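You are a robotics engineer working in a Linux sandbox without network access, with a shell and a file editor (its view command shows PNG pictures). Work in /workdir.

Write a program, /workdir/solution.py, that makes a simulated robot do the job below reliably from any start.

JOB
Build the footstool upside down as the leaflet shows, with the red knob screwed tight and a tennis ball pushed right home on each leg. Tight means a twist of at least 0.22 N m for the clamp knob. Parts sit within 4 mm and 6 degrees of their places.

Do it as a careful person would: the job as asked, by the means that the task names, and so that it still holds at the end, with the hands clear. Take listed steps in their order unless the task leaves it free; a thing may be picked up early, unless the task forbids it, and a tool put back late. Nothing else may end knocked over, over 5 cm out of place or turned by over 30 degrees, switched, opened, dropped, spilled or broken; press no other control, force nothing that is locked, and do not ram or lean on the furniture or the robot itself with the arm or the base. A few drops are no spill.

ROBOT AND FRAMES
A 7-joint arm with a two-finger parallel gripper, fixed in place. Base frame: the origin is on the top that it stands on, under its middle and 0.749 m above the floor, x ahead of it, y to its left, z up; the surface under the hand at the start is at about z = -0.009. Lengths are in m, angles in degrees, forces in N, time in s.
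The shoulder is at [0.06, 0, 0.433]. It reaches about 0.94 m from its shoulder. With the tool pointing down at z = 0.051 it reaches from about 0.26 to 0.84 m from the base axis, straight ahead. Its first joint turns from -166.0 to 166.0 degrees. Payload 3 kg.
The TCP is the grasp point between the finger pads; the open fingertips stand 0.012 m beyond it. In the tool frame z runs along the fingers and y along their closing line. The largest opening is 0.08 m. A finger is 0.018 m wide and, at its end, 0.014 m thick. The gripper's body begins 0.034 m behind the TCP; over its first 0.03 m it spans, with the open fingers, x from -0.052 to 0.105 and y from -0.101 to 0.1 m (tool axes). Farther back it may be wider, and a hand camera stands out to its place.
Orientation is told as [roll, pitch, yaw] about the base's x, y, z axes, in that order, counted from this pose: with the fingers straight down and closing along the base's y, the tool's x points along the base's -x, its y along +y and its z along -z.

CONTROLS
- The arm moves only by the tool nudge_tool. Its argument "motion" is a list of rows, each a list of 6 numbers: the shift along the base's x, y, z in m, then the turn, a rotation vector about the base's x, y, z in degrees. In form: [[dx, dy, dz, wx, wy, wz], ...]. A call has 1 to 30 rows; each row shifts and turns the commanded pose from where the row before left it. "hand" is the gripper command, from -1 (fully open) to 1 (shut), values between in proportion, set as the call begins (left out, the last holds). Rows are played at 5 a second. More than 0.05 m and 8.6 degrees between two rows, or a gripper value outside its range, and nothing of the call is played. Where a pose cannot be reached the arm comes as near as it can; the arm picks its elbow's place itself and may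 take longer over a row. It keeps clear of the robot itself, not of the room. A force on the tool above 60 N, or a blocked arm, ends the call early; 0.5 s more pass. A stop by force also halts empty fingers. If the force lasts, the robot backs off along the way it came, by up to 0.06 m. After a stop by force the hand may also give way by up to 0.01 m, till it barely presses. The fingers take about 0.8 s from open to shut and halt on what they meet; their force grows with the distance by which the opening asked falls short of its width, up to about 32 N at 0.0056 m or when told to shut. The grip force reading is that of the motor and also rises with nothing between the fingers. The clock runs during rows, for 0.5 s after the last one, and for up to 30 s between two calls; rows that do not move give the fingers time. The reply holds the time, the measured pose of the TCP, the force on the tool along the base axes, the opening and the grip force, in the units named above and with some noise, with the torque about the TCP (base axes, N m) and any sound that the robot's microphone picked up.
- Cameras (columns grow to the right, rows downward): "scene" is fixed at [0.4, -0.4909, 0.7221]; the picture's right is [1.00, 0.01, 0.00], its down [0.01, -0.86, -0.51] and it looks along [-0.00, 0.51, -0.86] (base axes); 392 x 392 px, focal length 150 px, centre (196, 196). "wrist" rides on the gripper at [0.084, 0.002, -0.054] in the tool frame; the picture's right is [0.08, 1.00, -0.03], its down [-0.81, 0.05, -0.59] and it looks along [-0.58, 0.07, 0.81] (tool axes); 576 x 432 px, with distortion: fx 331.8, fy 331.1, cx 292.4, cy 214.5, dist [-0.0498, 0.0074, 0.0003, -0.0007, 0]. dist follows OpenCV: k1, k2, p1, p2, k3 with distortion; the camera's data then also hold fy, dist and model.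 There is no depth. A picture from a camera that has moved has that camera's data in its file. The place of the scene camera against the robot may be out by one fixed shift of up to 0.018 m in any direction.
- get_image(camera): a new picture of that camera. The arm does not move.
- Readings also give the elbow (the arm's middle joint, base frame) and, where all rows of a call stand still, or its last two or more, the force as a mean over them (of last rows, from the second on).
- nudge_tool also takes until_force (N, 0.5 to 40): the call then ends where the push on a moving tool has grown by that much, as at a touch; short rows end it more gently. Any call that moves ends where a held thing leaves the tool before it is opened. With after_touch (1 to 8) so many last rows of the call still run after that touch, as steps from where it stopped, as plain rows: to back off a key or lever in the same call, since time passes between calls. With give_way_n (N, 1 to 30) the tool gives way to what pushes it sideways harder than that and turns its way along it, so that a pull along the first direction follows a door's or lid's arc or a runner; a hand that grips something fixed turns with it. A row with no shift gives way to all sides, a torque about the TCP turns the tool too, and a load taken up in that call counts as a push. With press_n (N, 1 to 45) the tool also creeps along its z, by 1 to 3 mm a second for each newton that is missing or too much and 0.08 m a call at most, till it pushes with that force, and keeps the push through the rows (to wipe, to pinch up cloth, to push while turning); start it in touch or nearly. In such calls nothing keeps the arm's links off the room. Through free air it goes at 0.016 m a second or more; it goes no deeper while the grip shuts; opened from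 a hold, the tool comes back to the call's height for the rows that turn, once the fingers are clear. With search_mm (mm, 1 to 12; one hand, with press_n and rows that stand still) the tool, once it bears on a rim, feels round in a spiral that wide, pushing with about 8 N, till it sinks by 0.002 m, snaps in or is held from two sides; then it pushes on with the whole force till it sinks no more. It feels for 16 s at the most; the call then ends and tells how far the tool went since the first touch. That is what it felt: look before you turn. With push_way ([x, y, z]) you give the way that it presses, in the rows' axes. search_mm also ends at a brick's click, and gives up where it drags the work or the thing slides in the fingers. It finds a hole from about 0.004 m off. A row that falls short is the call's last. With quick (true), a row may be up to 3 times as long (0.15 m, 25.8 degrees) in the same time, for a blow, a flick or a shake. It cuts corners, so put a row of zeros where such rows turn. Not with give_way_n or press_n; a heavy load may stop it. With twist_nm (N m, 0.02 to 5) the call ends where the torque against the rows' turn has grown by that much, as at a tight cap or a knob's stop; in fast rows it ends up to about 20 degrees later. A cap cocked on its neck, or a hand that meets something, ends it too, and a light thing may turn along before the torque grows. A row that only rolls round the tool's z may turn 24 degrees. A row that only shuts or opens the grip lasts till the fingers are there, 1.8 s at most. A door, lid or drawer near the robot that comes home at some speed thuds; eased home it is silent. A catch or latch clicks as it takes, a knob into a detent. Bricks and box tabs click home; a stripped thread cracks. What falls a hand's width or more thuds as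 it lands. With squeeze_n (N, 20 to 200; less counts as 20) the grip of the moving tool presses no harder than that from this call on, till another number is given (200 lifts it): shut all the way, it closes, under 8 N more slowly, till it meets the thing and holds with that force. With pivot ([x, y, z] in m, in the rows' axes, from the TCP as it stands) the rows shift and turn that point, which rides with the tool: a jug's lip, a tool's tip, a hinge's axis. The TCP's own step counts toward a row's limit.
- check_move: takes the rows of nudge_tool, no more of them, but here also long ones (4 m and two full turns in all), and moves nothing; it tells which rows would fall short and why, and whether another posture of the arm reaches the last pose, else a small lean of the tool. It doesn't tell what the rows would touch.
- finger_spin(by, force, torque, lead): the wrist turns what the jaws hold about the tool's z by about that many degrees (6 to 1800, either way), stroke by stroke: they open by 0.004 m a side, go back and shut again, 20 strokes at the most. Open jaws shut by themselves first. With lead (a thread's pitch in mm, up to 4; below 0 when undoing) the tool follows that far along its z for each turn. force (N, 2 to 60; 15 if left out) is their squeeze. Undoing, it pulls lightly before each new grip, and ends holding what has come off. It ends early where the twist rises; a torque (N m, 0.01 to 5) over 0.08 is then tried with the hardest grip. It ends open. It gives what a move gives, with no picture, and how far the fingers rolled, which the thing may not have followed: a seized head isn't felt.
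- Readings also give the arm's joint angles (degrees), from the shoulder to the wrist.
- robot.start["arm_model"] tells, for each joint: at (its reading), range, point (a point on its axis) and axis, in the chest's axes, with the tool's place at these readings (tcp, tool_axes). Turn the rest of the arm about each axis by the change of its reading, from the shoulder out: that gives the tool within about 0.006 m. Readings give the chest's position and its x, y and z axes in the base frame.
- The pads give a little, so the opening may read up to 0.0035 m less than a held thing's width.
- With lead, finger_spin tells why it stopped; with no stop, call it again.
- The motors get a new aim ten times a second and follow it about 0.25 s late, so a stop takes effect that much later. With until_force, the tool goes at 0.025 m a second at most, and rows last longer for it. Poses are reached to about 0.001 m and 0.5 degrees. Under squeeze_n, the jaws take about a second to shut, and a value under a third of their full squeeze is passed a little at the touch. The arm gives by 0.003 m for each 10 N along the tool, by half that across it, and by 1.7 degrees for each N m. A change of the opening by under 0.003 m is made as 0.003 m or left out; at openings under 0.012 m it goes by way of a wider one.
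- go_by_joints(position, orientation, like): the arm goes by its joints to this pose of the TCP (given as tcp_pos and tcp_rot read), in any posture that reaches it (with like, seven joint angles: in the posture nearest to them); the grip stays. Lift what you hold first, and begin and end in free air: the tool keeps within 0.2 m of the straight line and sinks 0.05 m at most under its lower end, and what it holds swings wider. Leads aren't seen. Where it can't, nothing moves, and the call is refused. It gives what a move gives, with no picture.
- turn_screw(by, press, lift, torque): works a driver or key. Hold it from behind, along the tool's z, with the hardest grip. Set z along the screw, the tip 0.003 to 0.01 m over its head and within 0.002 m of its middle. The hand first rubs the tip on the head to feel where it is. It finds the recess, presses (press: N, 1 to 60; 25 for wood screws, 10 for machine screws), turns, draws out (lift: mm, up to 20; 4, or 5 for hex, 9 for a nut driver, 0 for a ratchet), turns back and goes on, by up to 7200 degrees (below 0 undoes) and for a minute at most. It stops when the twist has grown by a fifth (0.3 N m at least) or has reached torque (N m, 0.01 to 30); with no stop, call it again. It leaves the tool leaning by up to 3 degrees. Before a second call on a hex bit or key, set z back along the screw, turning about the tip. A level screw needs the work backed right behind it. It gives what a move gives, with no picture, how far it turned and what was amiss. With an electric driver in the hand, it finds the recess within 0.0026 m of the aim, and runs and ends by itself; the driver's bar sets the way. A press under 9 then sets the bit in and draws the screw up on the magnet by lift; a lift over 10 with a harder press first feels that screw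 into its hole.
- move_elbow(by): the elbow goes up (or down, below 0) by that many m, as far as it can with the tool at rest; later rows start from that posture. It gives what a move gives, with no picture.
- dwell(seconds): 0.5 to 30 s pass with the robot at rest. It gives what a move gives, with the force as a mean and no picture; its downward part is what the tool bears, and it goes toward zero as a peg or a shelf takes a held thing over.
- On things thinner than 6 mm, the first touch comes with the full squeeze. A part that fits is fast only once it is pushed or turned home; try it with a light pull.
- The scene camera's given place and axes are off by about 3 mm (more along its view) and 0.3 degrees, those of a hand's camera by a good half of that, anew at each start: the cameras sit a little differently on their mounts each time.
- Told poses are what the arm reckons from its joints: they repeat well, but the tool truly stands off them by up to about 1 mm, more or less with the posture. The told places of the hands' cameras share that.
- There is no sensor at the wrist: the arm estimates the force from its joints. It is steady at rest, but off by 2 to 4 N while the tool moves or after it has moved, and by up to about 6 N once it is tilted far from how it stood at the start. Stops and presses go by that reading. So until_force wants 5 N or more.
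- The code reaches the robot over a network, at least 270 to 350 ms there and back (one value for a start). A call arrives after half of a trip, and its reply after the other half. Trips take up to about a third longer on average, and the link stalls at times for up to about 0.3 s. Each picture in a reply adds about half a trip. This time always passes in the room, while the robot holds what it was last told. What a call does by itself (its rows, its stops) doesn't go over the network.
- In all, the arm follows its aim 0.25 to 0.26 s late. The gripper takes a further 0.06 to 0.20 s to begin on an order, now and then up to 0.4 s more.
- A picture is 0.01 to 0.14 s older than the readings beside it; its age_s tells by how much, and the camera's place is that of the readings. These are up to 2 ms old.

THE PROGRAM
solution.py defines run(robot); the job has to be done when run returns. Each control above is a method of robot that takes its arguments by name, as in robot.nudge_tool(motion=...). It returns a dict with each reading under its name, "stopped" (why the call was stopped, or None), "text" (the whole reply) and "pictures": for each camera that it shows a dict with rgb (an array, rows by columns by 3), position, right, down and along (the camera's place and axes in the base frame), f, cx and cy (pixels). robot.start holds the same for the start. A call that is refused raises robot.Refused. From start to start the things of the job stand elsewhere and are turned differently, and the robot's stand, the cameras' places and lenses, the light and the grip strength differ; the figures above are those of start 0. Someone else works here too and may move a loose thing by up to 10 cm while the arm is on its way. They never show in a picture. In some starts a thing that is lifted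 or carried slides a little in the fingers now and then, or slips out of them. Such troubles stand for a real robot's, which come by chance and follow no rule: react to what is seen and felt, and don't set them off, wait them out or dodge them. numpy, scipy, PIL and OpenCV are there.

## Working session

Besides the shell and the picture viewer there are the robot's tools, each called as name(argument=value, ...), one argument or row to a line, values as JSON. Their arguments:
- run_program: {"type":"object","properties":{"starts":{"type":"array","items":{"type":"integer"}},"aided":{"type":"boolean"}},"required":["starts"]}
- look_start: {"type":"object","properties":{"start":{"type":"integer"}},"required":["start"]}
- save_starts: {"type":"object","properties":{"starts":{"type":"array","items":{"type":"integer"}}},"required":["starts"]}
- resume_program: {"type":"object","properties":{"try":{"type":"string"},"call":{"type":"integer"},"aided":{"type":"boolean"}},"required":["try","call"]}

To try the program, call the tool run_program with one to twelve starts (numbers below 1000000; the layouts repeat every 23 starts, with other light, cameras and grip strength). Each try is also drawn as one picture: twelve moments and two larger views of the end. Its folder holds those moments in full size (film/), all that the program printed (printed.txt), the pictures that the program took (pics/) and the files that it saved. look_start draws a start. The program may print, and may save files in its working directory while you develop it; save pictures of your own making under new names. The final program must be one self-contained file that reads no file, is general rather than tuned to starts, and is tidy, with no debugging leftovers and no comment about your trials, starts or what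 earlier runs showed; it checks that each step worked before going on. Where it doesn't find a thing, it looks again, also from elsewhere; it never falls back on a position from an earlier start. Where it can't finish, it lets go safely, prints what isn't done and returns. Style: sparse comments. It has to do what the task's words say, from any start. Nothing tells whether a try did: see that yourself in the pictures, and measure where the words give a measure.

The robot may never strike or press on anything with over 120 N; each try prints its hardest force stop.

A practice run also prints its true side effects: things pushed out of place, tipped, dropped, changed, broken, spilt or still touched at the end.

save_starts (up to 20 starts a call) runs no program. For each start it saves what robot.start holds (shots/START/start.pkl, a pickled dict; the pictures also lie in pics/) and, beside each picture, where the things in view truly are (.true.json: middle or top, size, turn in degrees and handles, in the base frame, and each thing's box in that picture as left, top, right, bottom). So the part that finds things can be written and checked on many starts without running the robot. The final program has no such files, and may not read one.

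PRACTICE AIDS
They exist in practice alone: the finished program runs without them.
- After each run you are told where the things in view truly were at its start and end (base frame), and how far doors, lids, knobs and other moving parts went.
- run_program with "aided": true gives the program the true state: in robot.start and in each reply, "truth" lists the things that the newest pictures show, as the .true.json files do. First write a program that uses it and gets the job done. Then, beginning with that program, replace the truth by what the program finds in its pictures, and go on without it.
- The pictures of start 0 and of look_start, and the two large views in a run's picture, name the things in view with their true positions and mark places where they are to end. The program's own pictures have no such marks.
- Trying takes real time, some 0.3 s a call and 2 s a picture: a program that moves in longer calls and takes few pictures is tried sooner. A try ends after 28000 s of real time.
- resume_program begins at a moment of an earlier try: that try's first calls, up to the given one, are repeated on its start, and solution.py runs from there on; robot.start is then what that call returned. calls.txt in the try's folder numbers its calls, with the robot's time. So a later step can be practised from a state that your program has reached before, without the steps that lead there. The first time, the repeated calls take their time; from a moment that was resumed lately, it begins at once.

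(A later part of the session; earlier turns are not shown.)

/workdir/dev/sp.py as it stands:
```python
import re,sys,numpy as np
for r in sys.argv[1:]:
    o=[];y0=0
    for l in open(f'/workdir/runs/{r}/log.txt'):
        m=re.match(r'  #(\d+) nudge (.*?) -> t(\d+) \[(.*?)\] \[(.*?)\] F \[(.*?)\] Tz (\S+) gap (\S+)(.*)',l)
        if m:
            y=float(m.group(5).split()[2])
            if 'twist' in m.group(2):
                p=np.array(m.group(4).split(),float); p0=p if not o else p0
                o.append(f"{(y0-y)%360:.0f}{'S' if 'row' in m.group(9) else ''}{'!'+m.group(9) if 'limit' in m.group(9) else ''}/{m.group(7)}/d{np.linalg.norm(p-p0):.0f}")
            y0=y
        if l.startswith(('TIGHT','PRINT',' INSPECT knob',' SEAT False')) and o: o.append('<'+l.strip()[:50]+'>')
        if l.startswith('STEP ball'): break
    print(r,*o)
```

run_program(
  starts=[38,305,44,300,307,308,309,313,319],
  aided=true,
)

```text
start 38: the program ran to its end; ended at 1090 s after 498 calls; force stops 0; side effects: none; picture: runs/064_start38/film.png
truly, at the start (base frame, m): footstool leg middle [0.624, 0.096, 0.081], turned -76.0 degrees; footstool leg middle [0.165, -0.416, 0.081], turned 30.0 degrees; footstool leg middle [0.578, 0.043, 0.081], turned -1.0 degrees; footstool leg middle [0.11, -0.46, 0.081], turned -173.0 degrees; cross brace middle [0.064, -0.308, 0.009], turned 132.0 degrees; tennis ball middle [0.548, 0.137, 0.032], turned -170.0 degrees; tennis ball middle [0.481, 0.063, 0.032], turned 143.0 degrees; tennis ball middle [0.473, 0.204, 0.032], turned 118.0 degrees; tennis ball middle [0.406, 0.129, 0.032], turned 121.0 degrees; tennis ball tray middle [0.503, 0.11, 0.011], turned -132.0 degrees; footstool leaflet middle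 [0.686, -0.067, 0.123], turned -135.0 degrees; footstool seat middle [0.315, -0.117, 0.065], turned -136.0 degrees
truly, at the end (base frame, m): footstool leg middle [0.429, -0.174, 0.101], turned -111.0 degrees; footstool leg middle [0.336, -0.083, 0.101], turned 115.0 degrees; footstool leg middle [0.337, -0.267, 0.101], turned -36.0 degrees; footstool leg middle [0.245, -0.176, 0.101], turned -138.0 degrees; cross brace middle [0.337, -0.176, 0.114], turned 136.0 degrees; tennis ball middle [0.429, -0.174, 0.156], turned 115.0 degrees; tennis ball middle [0.245, -0.176, 0.156], turned 59.0 degrees; tennis ball middle [0.337, -0.267, 0.156], turned -17.0 degrees; tennis ball middle [0.336, -0.083, 0.156], turned -63.0 degrees; clamp knob middle [0.337, -0.175, 0.133], turned -101.0 degrees; footstool seat middle [0.337, -0.175, 0.065], turned -135.0 degrees; footstool leaflet middle [0.686, -0.067, 0.123], turned -135.0 degrees; tennis ball tray middle [0.503, 0.11, 0.011], turned -132.0 degrees

start 305: the program ran to its end; ended at 1036 s after 526 calls; force stops 0; side effects: none; picture: runs/064_start305/film.png
truly, at the start (base frame, m): footstool leg middle [0.79, 0.207, 0.073], turned -20.0 degrees; footstool leg middle [0.09, 0.245, 0.073], turned 108.0 degrees; footstool leg middle [0.725, 0.206, 0.073], turned 135.0 degrees; footstool leg middle [0.061, 0.274, 0.073], turned 98.0 degrees; cross brace middle [0.179, 0.341, 0.006], turned -143.0 degrees; tennis ball middle [0.77, 0.285, 0.027], turned 9.0 degrees; tennis ball middle [0.678, 0.284, 0.027], turned 89.0 degrees; tennis ball middle [0.769, 0.378, 0.027], turned -175.0 degrees; tennis ball middle [0.676, 0.376, 0.027], turned 140.0 degrees; clamp knob middle [0.19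, 0.207, 0.009], turned -42.0 degrees; brace tray middle [0.164, 0.318, 0.009], turned 148.0 degrees; footstool seat middle [0.457, 0.268, 0.059], turned -118.0 degrees
truly, at the end (base frame, m): footstool leg middle [0.539, 0.292, 0.091], turned 51.0 degrees; footstool leg middle [0.434, 0.349, 0.091], turned 19.0 degrees; footstool leg middle [0.481, 0.186, 0.091], turned -174.0 degrees; footstool leg middle [0.376, 0.244, 0.091], turned 50.0 degrees; cross brace middle [0.458, 0.268, 0.103], turned 152.0 degrees; tennis ball middle [0.481, 0.186, 0.142], turned 70.0 degrees; tennis ball middle [0.434, 0.349, 0.142], turned 150.0 degrees; tennis ball middle [0.539, 0.292, 0.142], turned -138.0 degrees; tennis ball middle [0.376, 0.244, 0.142], turned 121.0 degrees; clamp knob middle [0.457, 0.267, 0.121], turned -41.0 degrees; footstool seat middle [0.457, 0.267, 0.059], turned -119.0 degrees; tennis ball tray middle [0.724, 0.298, 0.009], turned -179.0 degrees; footstool leaflet middle [0.735, 0.049, 0.119], turned -176.0 degrees

start 44: the program ran to its end; ended at 998 s after 460 calls; force stops 0; side effects: none; picture: runs/064_start44/film.png
truly, at the start (base frame, m): footstool leg middle [0.721, 0.225, 0.074], turned -82.0 degrees; footstool leg middle [0.211, 0.556, 0.074], turned -174.0 degrees; footstool leg middle [0.673, 0.273, 0.074], turned -25.0 degrees; footstool leg middle [0.147, 0.578, 0.074], turned -128.0 degrees; cross brace middle [0.26, 0.661, 0.004], turned -23.0 degrees; tennis ball middle [0.766, 0.298, 0.026], turned -84.0 degrees; tennis ball middle [0.697, 0.366, 0.026], turned 20.0 degrees; tennis ball middle [0.835, 0.367, 0.026], turned 47.0 degrees; tennis ball middle [0.766, 0.436, 0.026], turned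 102.0 degrees; clamp knob middle [0.267, 0.522, 0.007], turned 143.0 degrees; brace tray middle [0.244, 0.648, 0.006], turned 161.0 degrees; footstool seat middle [0.507, 0.503, 0.059], turned 180.0 degrees
truly, at the end (base frame, m): footstool leg middle [0.569, 0.44, 0.094], turned -43.0 degrees; footstool leg middle [0.569, 0.566, 0.094], turned 115.0 degrees; footstool leg middle [0.442, 0.567, 0.094], turned -138.0 degrees; cross brace middle [0.505, 0.503, 0.106], turned -90.0 degrees; tennis ball middle [0.443, 0.567, 0.147], turned -85.0 degrees; tennis ball middle [0.569, 0.566, 0.147], turned 19.0 degrees; tennis ball middle [0.569, 0.44, 0.147], turned -173.0 degrees; tennis ball middle [0.442, 0.44, 0.147], turned -99.0 degrees; clamp knob middle [0.505, 0.503, 0.125], turned 164.0 degrees; footstool seat middle [0.505, 0.503, 0.059], turned 180.0 degrees; tennis ball tray middle [0.742, 0.341, 0.006], turned 135.0 degrees; footstool leaflet middle [0.589, 0.14, 0.115], turned 141.0 degrees

start 300: the program ran to its end; ended at 1064 s after 524 calls; force stops 0; side effects: none; picture: runs/064_start300/film.png
truly, at the start (base frame, m): footstool leg middle [0.415, 0.46, 0.081], turned -80.0 degrees; footstool leg middle [0.343, -0.223, 0.081], turned -151.0 degrees; footstool leg middle [0.415, 0.39, 0.081], turned 158.0 degrees; footstool leg middle [0.342, -0.293, 0.081], turned -135.0 degrees; cross brace middle [0.223, -0.21, 0.009], turned 93.0 degrees; tennis ball middle [0.33, 0.44, 0.032], turned 114.0 degrees; tennis ball middle [0.33, 0.341, 0.032], turned 152.0 degrees; tennis ball middle [0.23, 0.44, 0.032], turned 132.0 degrees; tennis ball middle [0.23, 0.341, 0.032], turned 83.0 degrees; clamp knob middle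 [0.426, -0.181, 0.009], turned 150.0 degrees; footstool leaflet middle [0.569, 0.393, 0.125], turned -93.0 degrees; tennis ball tray middle [0.315, 0.39, 0.012], turned -90.0 degrees; footstool seat middle [0.314, 0.12, 0.066], turned -108.0 degrees
truly, at the end (base frame, m): footstool leg middle [0.434, 0.15, 0.101], turned -96.0 degrees; footstool leg middle [0.305, 0.164, 0.101], turned -157.0 degrees; footstool leg middle [0.42, 0.021, 0.101], turned 151.0 degrees; footstool leg middle [0.291, 0.035, 0.101], turned -82.0 degrees; cross brace middle [0.362, 0.093, 0.114], turned 84.0 degrees; tennis ball middle [0.434, 0.15, 0.156], turned 49.0 degrees; tennis ball middle [0.291, 0.035, 0.156], turned 166.0 degrees; tennis ball middle [0.42, 0.021, 0.156], turned 6.0 degrees; tennis ball middle [0.305, 0.163, 0.156], turned -94.0 degrees; clamp knob middle [0.362, 0.092, 0.133], turned 0.0 degrees; footstool seat middle [0.362, 0.092, 0.066], turned -96.0 degrees; footstool leaflet middle [0.569, 0.393, 0.125], turned -93.0 degrees; tennis ball tray middle [0.315, 0.39, 0.012], turned -90.0 degrees

start 307: the program ran to its end; ended at 1277 s after 650 calls; force stops 0; side effects: none; picture: runs/064_start307/film.png
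truly, at the start (base frame, m): footstool leg middle [0.093, -0.701, 0.08], turned 38.0 degrees; footstool leg middle [0.194, -0.024, 0.08], turned -50.0 degrees; footstool leg middle [0.101, -0.633, 0.08], turned 107.0 degrees; footstool leg middle [0.19, 0.045, 0.08], turned 2.0 degrees; cross brace middle [0.339, -0.003, 0.009], turned -89.0 degrees; tennis ball middle [0.179, -0.691, 0.032], turned -127.0 degrees; tennis ball middle [0.189, -0.593, 0.032], turned -148.0 degrees; tennis ball middle [0.276, -0.702, 0.032], turned -178.0 degrees; tennis ball middle [0.287, -0.604, 0.032], turned 79.0 degrees; clamp knob middle [0.196, -0.066, 0.013], turned -63.0 degrees; footstool seat middle [0.203, -0.348, 0.065], turned 72.0 degrees; brace tray middle [0.292, -0.018, 0.012], turned 93.0 degrees
truly, at the end (base frame, m): footstool leg middle [0.283, -0.306, 0.099], turned 70.0 degrees; footstool leg middle [0.161, -0.267, 0.099], turned -48.0 degrees; footstool leg middle [0.244, -0.428, 0.099], turned 159.0 degrees; footstool leg middle [0.123, -0.389, 0.099], turned 136.0 degrees; cross brace middle [0.203, -0.348, 0.112], turned 162.0 degrees; tennis ball middle [0.244, -0.428, 0.153], turned -145.0 degrees; tennis ball middle [0.161, -0.267, 0.153], turned -169.0 degrees; tennis ball middle [0.283, -0.306, 0.153], turned -115.0 degrees; tennis ball middle [0.123, -0.389, 0.153], turned 83.0 degrees; clamp knob middle [0.203, -0.347, 0.131], turned 138.0 degrees; footstool seat middle [0.203, -0.347, 0.065], turned 72.0 degrees; brace tray middle [0.289, -0.014, 0.012], turned 93.0 degrees; tennis ball tray middle [0.2, -0.643, 0.012], turned 83.0 degrees

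start 308: the program ran to its end; ended at 1014 s after 473 calls; force stops 0; side effects: none; picture: runs/064_start308/film.png
truly, at the start (base frame, m): footstool leg middle [0.587, 0.182, 0.078], turned -40.0 degrees; footstool leg middle [0.239, -0.299, 0.078], turned -165.0 degrees; footstool leg middle [0.575, 0.125, 0.078], turned -124.0 degrees; footstool leg middle [0.211, -0.361, 0.078], turned -84.0 degrees; cross brace middle [0.133, -0.257, 0.008], turned -105.0 degrees; tennis ball middle [0.538, 0.214, 0.031], turned 152.0 degrees; tennis ball middle [0.479, 0.137, 0.031], turned 173.0 degrees; tennis ball middle [0.526, 0.347, 0.027], turned -43.0 degrees; tennis ball middle [0.402, 0.196, 0.031], turned 173.0 degrees; clamp knob middle [0.331, -0.29, 0.008], turned 50.0 degrees; footstool seat middle [0.33, -0.042, 0.063], turned -137.0 degrees; footstool leaflet middle [0.701, 0.049, 0.127], turned -127.0 degrees; tennis ball tray middle [0.497, 0.184, 0.011], turned -127.0 degrees
truly, at the end (base frame, m): footstool leg middle [0.445, -0.082, 0.098], turned -43.0 degrees; footstool leg middle [0.352, 0.004, 0.098], turned -79.0 degrees; footstool leg middle [0.359, -0.176, 0.098], turned -126.0 degrees; footstool leg middle [0.266, -0.089, 0.098], turned -66.0 degrees; cross brace middle [0.356, -0.086, 0.11], turned -133.0 degrees; tennis ball middle [0.359, -0.176, 0.151], turned 55.0 degrees; tennis ball middle [0.266, -0.089, 0.151], turned -159.0 degrees; tennis ball middle [0.445, -0.082, 0.152], turned -127.0 degrees; tennis ball middle [0.352, 0.004, 0.151], turned 170.0 degrees; clamp knob middle [0.356, -0.086, 0.129], turned 114.0 degrees; footstool seat middle [0.356, -0.086, 0.063], turned -133.0 degrees;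 footstool leaflet middle [0.701, 0.049, 0.127], turned -127.0 degrees; tennis ball tray middle [0.497, 0.184, 0.011], turned -127.0 degrees; brace tray middle [0.151, -0.257, 0.011], turned -115.0 degrees

start 309: the program ran to its end; ended at 962 s after 461 calls; force stops 0; side effects: none; picture: runs/064_start309/film.png
truly, at the start (base frame, m): footstool leg middle [0.577, 0.337, 0.074], turned 101.0 degrees; footstool leg middle [-0.021, 0.66, 0.074], turned 49.0 degrees; footstool leg middle [0.522, 0.375, 0.074], turned 82.0 degrees; footstool leg middle [-0.081, 0.69, 0.074], turned -13.0 degrees; cross brace middle [0.038, 0.767, 0.006], turned -108.0 degrees; tennis ball middle [0.607, 0.415, 0.028], turned 171.0 degrees; tennis ball middle [0.528, 0.468, 0.028], turned -19.0 degrees; tennis ball middle [0.66, 0.493, 0.028], turned 92.0 degrees; tennis ball middle [0.582, 0.546, 0.028], turned -117.0 degrees; clamp knob middle [0.037, 0.619, 0.009], turned -138.0 degrees; brace tray middle [0.022, 0.744, 0.008], turned 153.0 degrees; footstool seat middle [0.302, 0.601, 0.059], turned -167.0 degrees
truly, at the end (base frame, m): footstool leg middle [0.229, 0.649, 0.093], turned 104.0 degrees; footstool leg middle [0.256, 0.529, 0.093], turned 42.0 degrees; footstool leg middle [0.35, 0.676, 0.093], turned 144.0 degrees; footstool leg middle [0.377, 0.555, 0.093], turned -52.0 degrees; cross brace middle [0.303, 0.602, 0.105], turned -168.0 degrees; tennis ball middle [0.229, 0.649, 0.145], turned -116.0 degrees; tennis ball middle [0.35, 0.676, 0.145], turned 23.0 degrees; tennis ball middle [0.377, 0.555, 0.145], turned 64.0 degrees; tennis ball middle [0.256, 0.529, 0.145], turned -95.0 degrees; clamp knob middle [0.303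, 0.602, 0.124], turned -174.0 degrees; footstool seat middle [0.303, 0.602, 0.059], turned -168.0 degrees; tennis ball tray middle [0.576, 0.453, 0.008], turned 146.0 degrees; footstool leaflet middle [0.428, 0.256, 0.118], turned 148.0 degrees

start 313: the program ran to its end; ended at 1018 s after 456 calls; force stops 0; side effects: none; picture: runs/064_start313/film.png
truly, at the start (base frame, m): footstool leg middle [0.632, 0.093, 0.08], turned 123.0 degrees; footstool leg middle [0.15, -0.436, 0.08], turned 108.0 degrees; footstool leg middle [0.587, 0.044, 0.08], turned 148.0 degrees; footstool leg middle [0.093, -0.472, 0.08], turned 150.0 degrees; cross brace middle [0.085, -0.319, 0.011], turned -62.0 degrees; tennis ball middle [0.56, 0.134, 0.033], turned -111.0 degrees; tennis ball middle [0.494, 0.064, 0.033], turned 167.0 degrees; tennis ball middle [0.489, 0.199, 0.033], turned -56.0 degrees; tennis ball middle [0.424, 0.129, 0.033], turned -141.0 degrees; clamp knob middle [0.221, -0.395, 0.014], turned -47.0 degrees; tennis ball tray middle [0.516, 0.109, 0.013], turned -133.0 degrees
truly, at the end (base frame, m): footstool leg middle [0.431, -0.178, 0.099], turned 82.0 degrees; footstool leg middle [0.372, -0.069, 0.099], turned -124.0 degrees; cross brace middle [0.347, -0.154, 0.111], turned 29.0 degrees; tennis ball middle [0.431, -0.178, 0.152], turned -112.0 degrees; tennis ball middle [0.262, -0.129, 0.152], turned 96.0 degrees; tennis ball middle [0.322, -0.239, 0.152], turned -82.0 degrees; tennis ball middle [0.372, -0.069, 0.152], turned 149.0 degrees; clamp knob middle [0.346, -0.154, 0.13], turned -141.0 degrees; footstool seat middle [0.346, -0.154, 0.065], turned -151.0 degrees; footstool leaflet middle [0.7, -0.062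, 0.132], turned -136.0 degrees; tennis ball tray middle [0.516, 0.109, 0.013], turned -133.0 degrees

start 319: the program ran to its end; ended at 1434 s after 640 calls; force stops 0; side effects: none; picture: runs/064_start319/film.png
truly, at the start (base frame, m): footstool leg middle [0.32, 0.535, 0.079], turned -68.0 degrees; footstool leg middle [0.42, -0.128, 0.079], turned 115.0 degrees; footstool leg middle [0.331, 0.467, 0.079], turned -85.0 degrees; footstool leg middle [0.438, -0.194, 0.079], turned -127.0 degrees; cross brace middle [0.299, -0.174, 0.008], turned -159.0 degrees; tennis ball middle [0.24, 0.502, 0.03], turned -150.0 degrees; tennis ball middle [0.256, 0.405, 0.03], turned 34.0 degrees; tennis ball middle [0.143, 0.486, 0.03], turned 1.0 degrees; tennis ball middle [0.159, 0.389, 0.03], turned 80.0 degrees; clamp knob middle [0.4, -0.052, 0.011], turned 63.0 degrees; tennis ball tray middle [0.233, 0.451, 0.01], turned -81.0 degrees
truly, at the end (base frame, m): footstool leg middle [0.42, 0.212, 0.098], turned -104.0 degrees; footstool leg middle [0.297, 0.249, 0.098], turned 118.0 degrees; footstool leg middle [0.383, 0.09, 0.098], turned -93.0 degrees; footstool leg middle [0.261, 0.126, 0.098], turned -64.0 degrees; cross brace middle [0.34, 0.17, 0.111], turned -107.0 degrees; tennis ball middle [0.42, 0.212, 0.152], turned -167.0 degrees; tennis ball middle [0.261, 0.126, 0.152], turned 77.0 degrees; tennis ball middle [0.383, 0.09, 0.152], turned -126.0 degrees; tennis ball middle [0.297, 0.249, 0.152], turned 84.0 degrees; clamp knob middle [0.34, 0.169, 0.13], turned -91.0 degrees; footstool seat middle [0.34, 0.169, 0.063], turned -107.0 degrees; footstool leaflet middle [0.476, 0.508, 0.123], turned -80.0 degrees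; tennis ball tray middle [0.233, 0.451, 0.01], turned -81.0 degrees
```

```bash
cd /workdir/dev && python3 ev.py 064 | sed -E 's/#[0-9]+ got [a-z]+ tilt 0.0\/0 pitch [-0-9]+( x[0-9])?; //g' | cut -c1-300; python3 sp.py $(cd ../runs; ls -d 064*) | sed -E 's/ 1(19|20|21)\/[-0-9.]+\/d[0-9]+/ ./g'
```

```text
== 064_start300 #55 findseat; #150 the brace has been moved.; #405 TIGHT True [0.13, 0.39, 0.44]; #524 The footstool is built.
== 064_start305 #158 got knob tilt 0.0/1 pitch -20; #403 TIGHT True [0.01, 0.24, 0.38, 0.24, 0.52]; #526 The footstool is built.
== 064_start307 #67 findseat; #89 REAL SLIP; #108 got leg tilt 90.3/90 pitch -50; #120 findseat x2; #214 putdown; #379 TIGHT False [-0.05, -0.09, -0.02]; #455 TIGHT False [-0.01, -0.0, 0.05]; #541 TIGHT True [0.17, 0.35, 0.44]; #650 The footstool is built.
== 064_start308 #55 findseat; #355 TIGHT True [0.25, 0.39, 0.54]; #473 The footstool is built.
== 064_start309 #336 TIGHT True [0.13, 0.37, 0.46]; #461 The footstool is built.
== 064_start313 #54 findseat; #334 TIGHT True [0.24, 0.41, 0.73]; #456 The footstool is built.
== 064_start319 #53 findseat; #198 the knob is not in its place.; #223 something is in the way of the fingers at the knob. x4; #297 got knob tilt 87.7/90 pitch -32; #297 putdown; #521 TIGHT True [0.24, 0.33, 0.76]; #639 The footstool is built.
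== 064_start38 #51 findseat; #130 REAL SLIP; #375 TIGHT True [0.31, 0.5, 0.34]; #498 The footstool is built.
== 064_start44 #343 TIGHT True [0.23, 0.41, 0.75]; #460 The footstool is built.
064_start300 6S/0.07/d0 12S/-0.12/d0 10S/-0.06/d0 <INSPECT knob 0 5.6> . 19S/0.04/d1 114S/-0.02/d1 . 8S/-0.17/d1 . 25S/-0.08/d1 . . 16S/-0.2/d0 . 23S/-0.08/d1 . 29S/0.01/d1 21S/-0.04/d1 45S/-0.05/d1 14S/-0.01/d1 . 5S/-0.08/d1 . . 9S/-0.16/d1 21S/-0.18/d1 31S/-0.07/d1 42S/-0.14/d2 50S/-0.19/d2 . . 9S/-0.15/d2 19S/-0.16/d2 <INSPECT knob 0 -0.1> <TIGHT True [0.13, 0.39, 0.44]>
064_start305 2S/-0.27/d0 20S/0.03/d2 2S/-0.26/d2 <INSPECT knob 0 5.8> 6S/-0.14/d1 . 9S/-0.08/d1 . . . 28S/-0.28/d1 . 29S/-0.02/d2 13S/-0.21/d2 . . 31S/-0.02/d1 2S/-0.02/d1 . 37S/-0.14/d2 4S/0.09/d1 23S/-0.22/d2 . 11S/-0.02/d1 . 41S/0.02/d1 18S/-0.22/d2 . . . 16S/0.06/d2 . 7S/-0.1/d2 . <INSPECT knob 0 -0.2> <TIGHT True [0.01, 0.24, 0.38, 0.24, 0.52]>
064_start307 . . 16S/0.12/d1 . . 31S/0.26/d1 48S/0.17/d1 21S/0.26/d2 45S/0.15/d1 16S/0.23/d2 105S/0.26/d1 15S/0.14/d2 . . 91S/0.13/d1 36S/0.13/d2 5S/0.23/d2 4S/0.17/d2 23S/0.13/d2 <INSPECT knob 0 3.1> <TIGHT False [-0.05, -0.09, -0.02]> . 36S/0.1/d2 24S/0.16/d2 . 14S/0.23/d2 17S/0.18/d2 9S/0.09/d1 <INSPECT knob 0 1.6> <TIGHT False [-0.01, -0.0, 0.05]> . 63S/0.17/d1 . 75S/0.19/d1 68S/0.24/d1 . 17S/0.07/d2 6S/0.13/d2 7S/0.18/d2 <INSPECT knob 0 -0.3> <TIGHT True [0.17, 0.35, 0.44]>
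064_start308 . 120S/0.06/d0 . . . 113S/-0.07/d0 . . . . . 39S/-0.06/d1 30S/-0.11/d2 . . 61S/-0.07/d1 3S/-0.04/d1 . . . 6S/-0.09/d1 56S/-0.09/d1 2S/-0.29/d1 18S/-0.24/d1 2S/-0.06/d1 <INSPECT knob 0 -0.7> <TIGHT True [0.25, 0.39, 0.54]>
064_start309 . . . . . . 30S/0.1/d1 . . . 33S/0.1/d1 . . . . . . . 22S/-0.03/d1 78S/0.17/d1 34S/-0.2/d1 1S/0.07/d1 2S/-0.13/d1 5S/-0.04/d1 <INSPECT knob 0 0.2> <TIGHT True [0.13, 0.37, 0.46]>
064_start313 . . . 91S/0.02/d3 . . . 38S/-0.04/d3 . . . . . . . 33S/0.04/d3 17S/0.06/d3 34S/0.05/d3 . 1S/-0.12/d3 0S/-0.1/d3 1S/-0.06/d3 <INSPECT knob 0 -0.3> <TIGHT True [0.24, 0.41, 0.73]>
064_start319 21S/0.01/d0 72S/0.12/d0 19S/0.04/d0 14S/-0.05/d1 . 8S/-0.05/d1 . 53S/0.08/d0 . . . 56S/0.05/d0 40S/-0.02/d0 27S/-0.04/d0 58S/-0.03/d0 . . 39S/-0.03/d0 . . 27S/0.05/d1 25S/0.1/d0 . 70S/0.1/d0 . . 43S/-0.03/d1 1S/-0.03/d1 2S/0.09/d0 1S/0.06/d0 <INSPECT knob 0 -0.6> <TIGHT True [0.24, 0.33, 0.76]>
064_start38 55S/0.07/d0 109S/-0.02/d1 . 52S/-0.08/d2 . . 32S/0.06/d2 58S/0.11/d1 . . . . . . 25S/0.1/d1 . . 108S/0.11/d1 118S/0.18/d1 . . 31S/0.29/d1 . . 14S/-0.05/d1 2S/-0.07/d1 1S/-0.01/d1 <INSPECT knob 0 -0.4> <TIGHT True [0.31, 0.5, 0.34]>
064_start44 . 102S/0.1/d0 . . 16S/-0.01/d1 . . . 110S/0.05/d1 100S/-0.08/d0 . . . 28S/0.09/d2 . . 99S/0.02/d0 . 56S/0.16/d2 . . 49S/-0.01/d2 . 53S/-0.2/d1 4S/-0.04/d1 2S/-0.17/d1 2S/-0.2/d1 <INSPECT knob 0 0.4> <TIGHT True [0.23, 0.41, 0.75]>
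```

```bash
cd /workdir/dev; wc -l src/*.py
```

```text
   92 src/1_geometry.py
   92 src/2_parts.py
  157 src/3_vision.py
  222 src/4_search.py
  277 src/5_arm.py
  697 src/6_job.py
 1537 total
```

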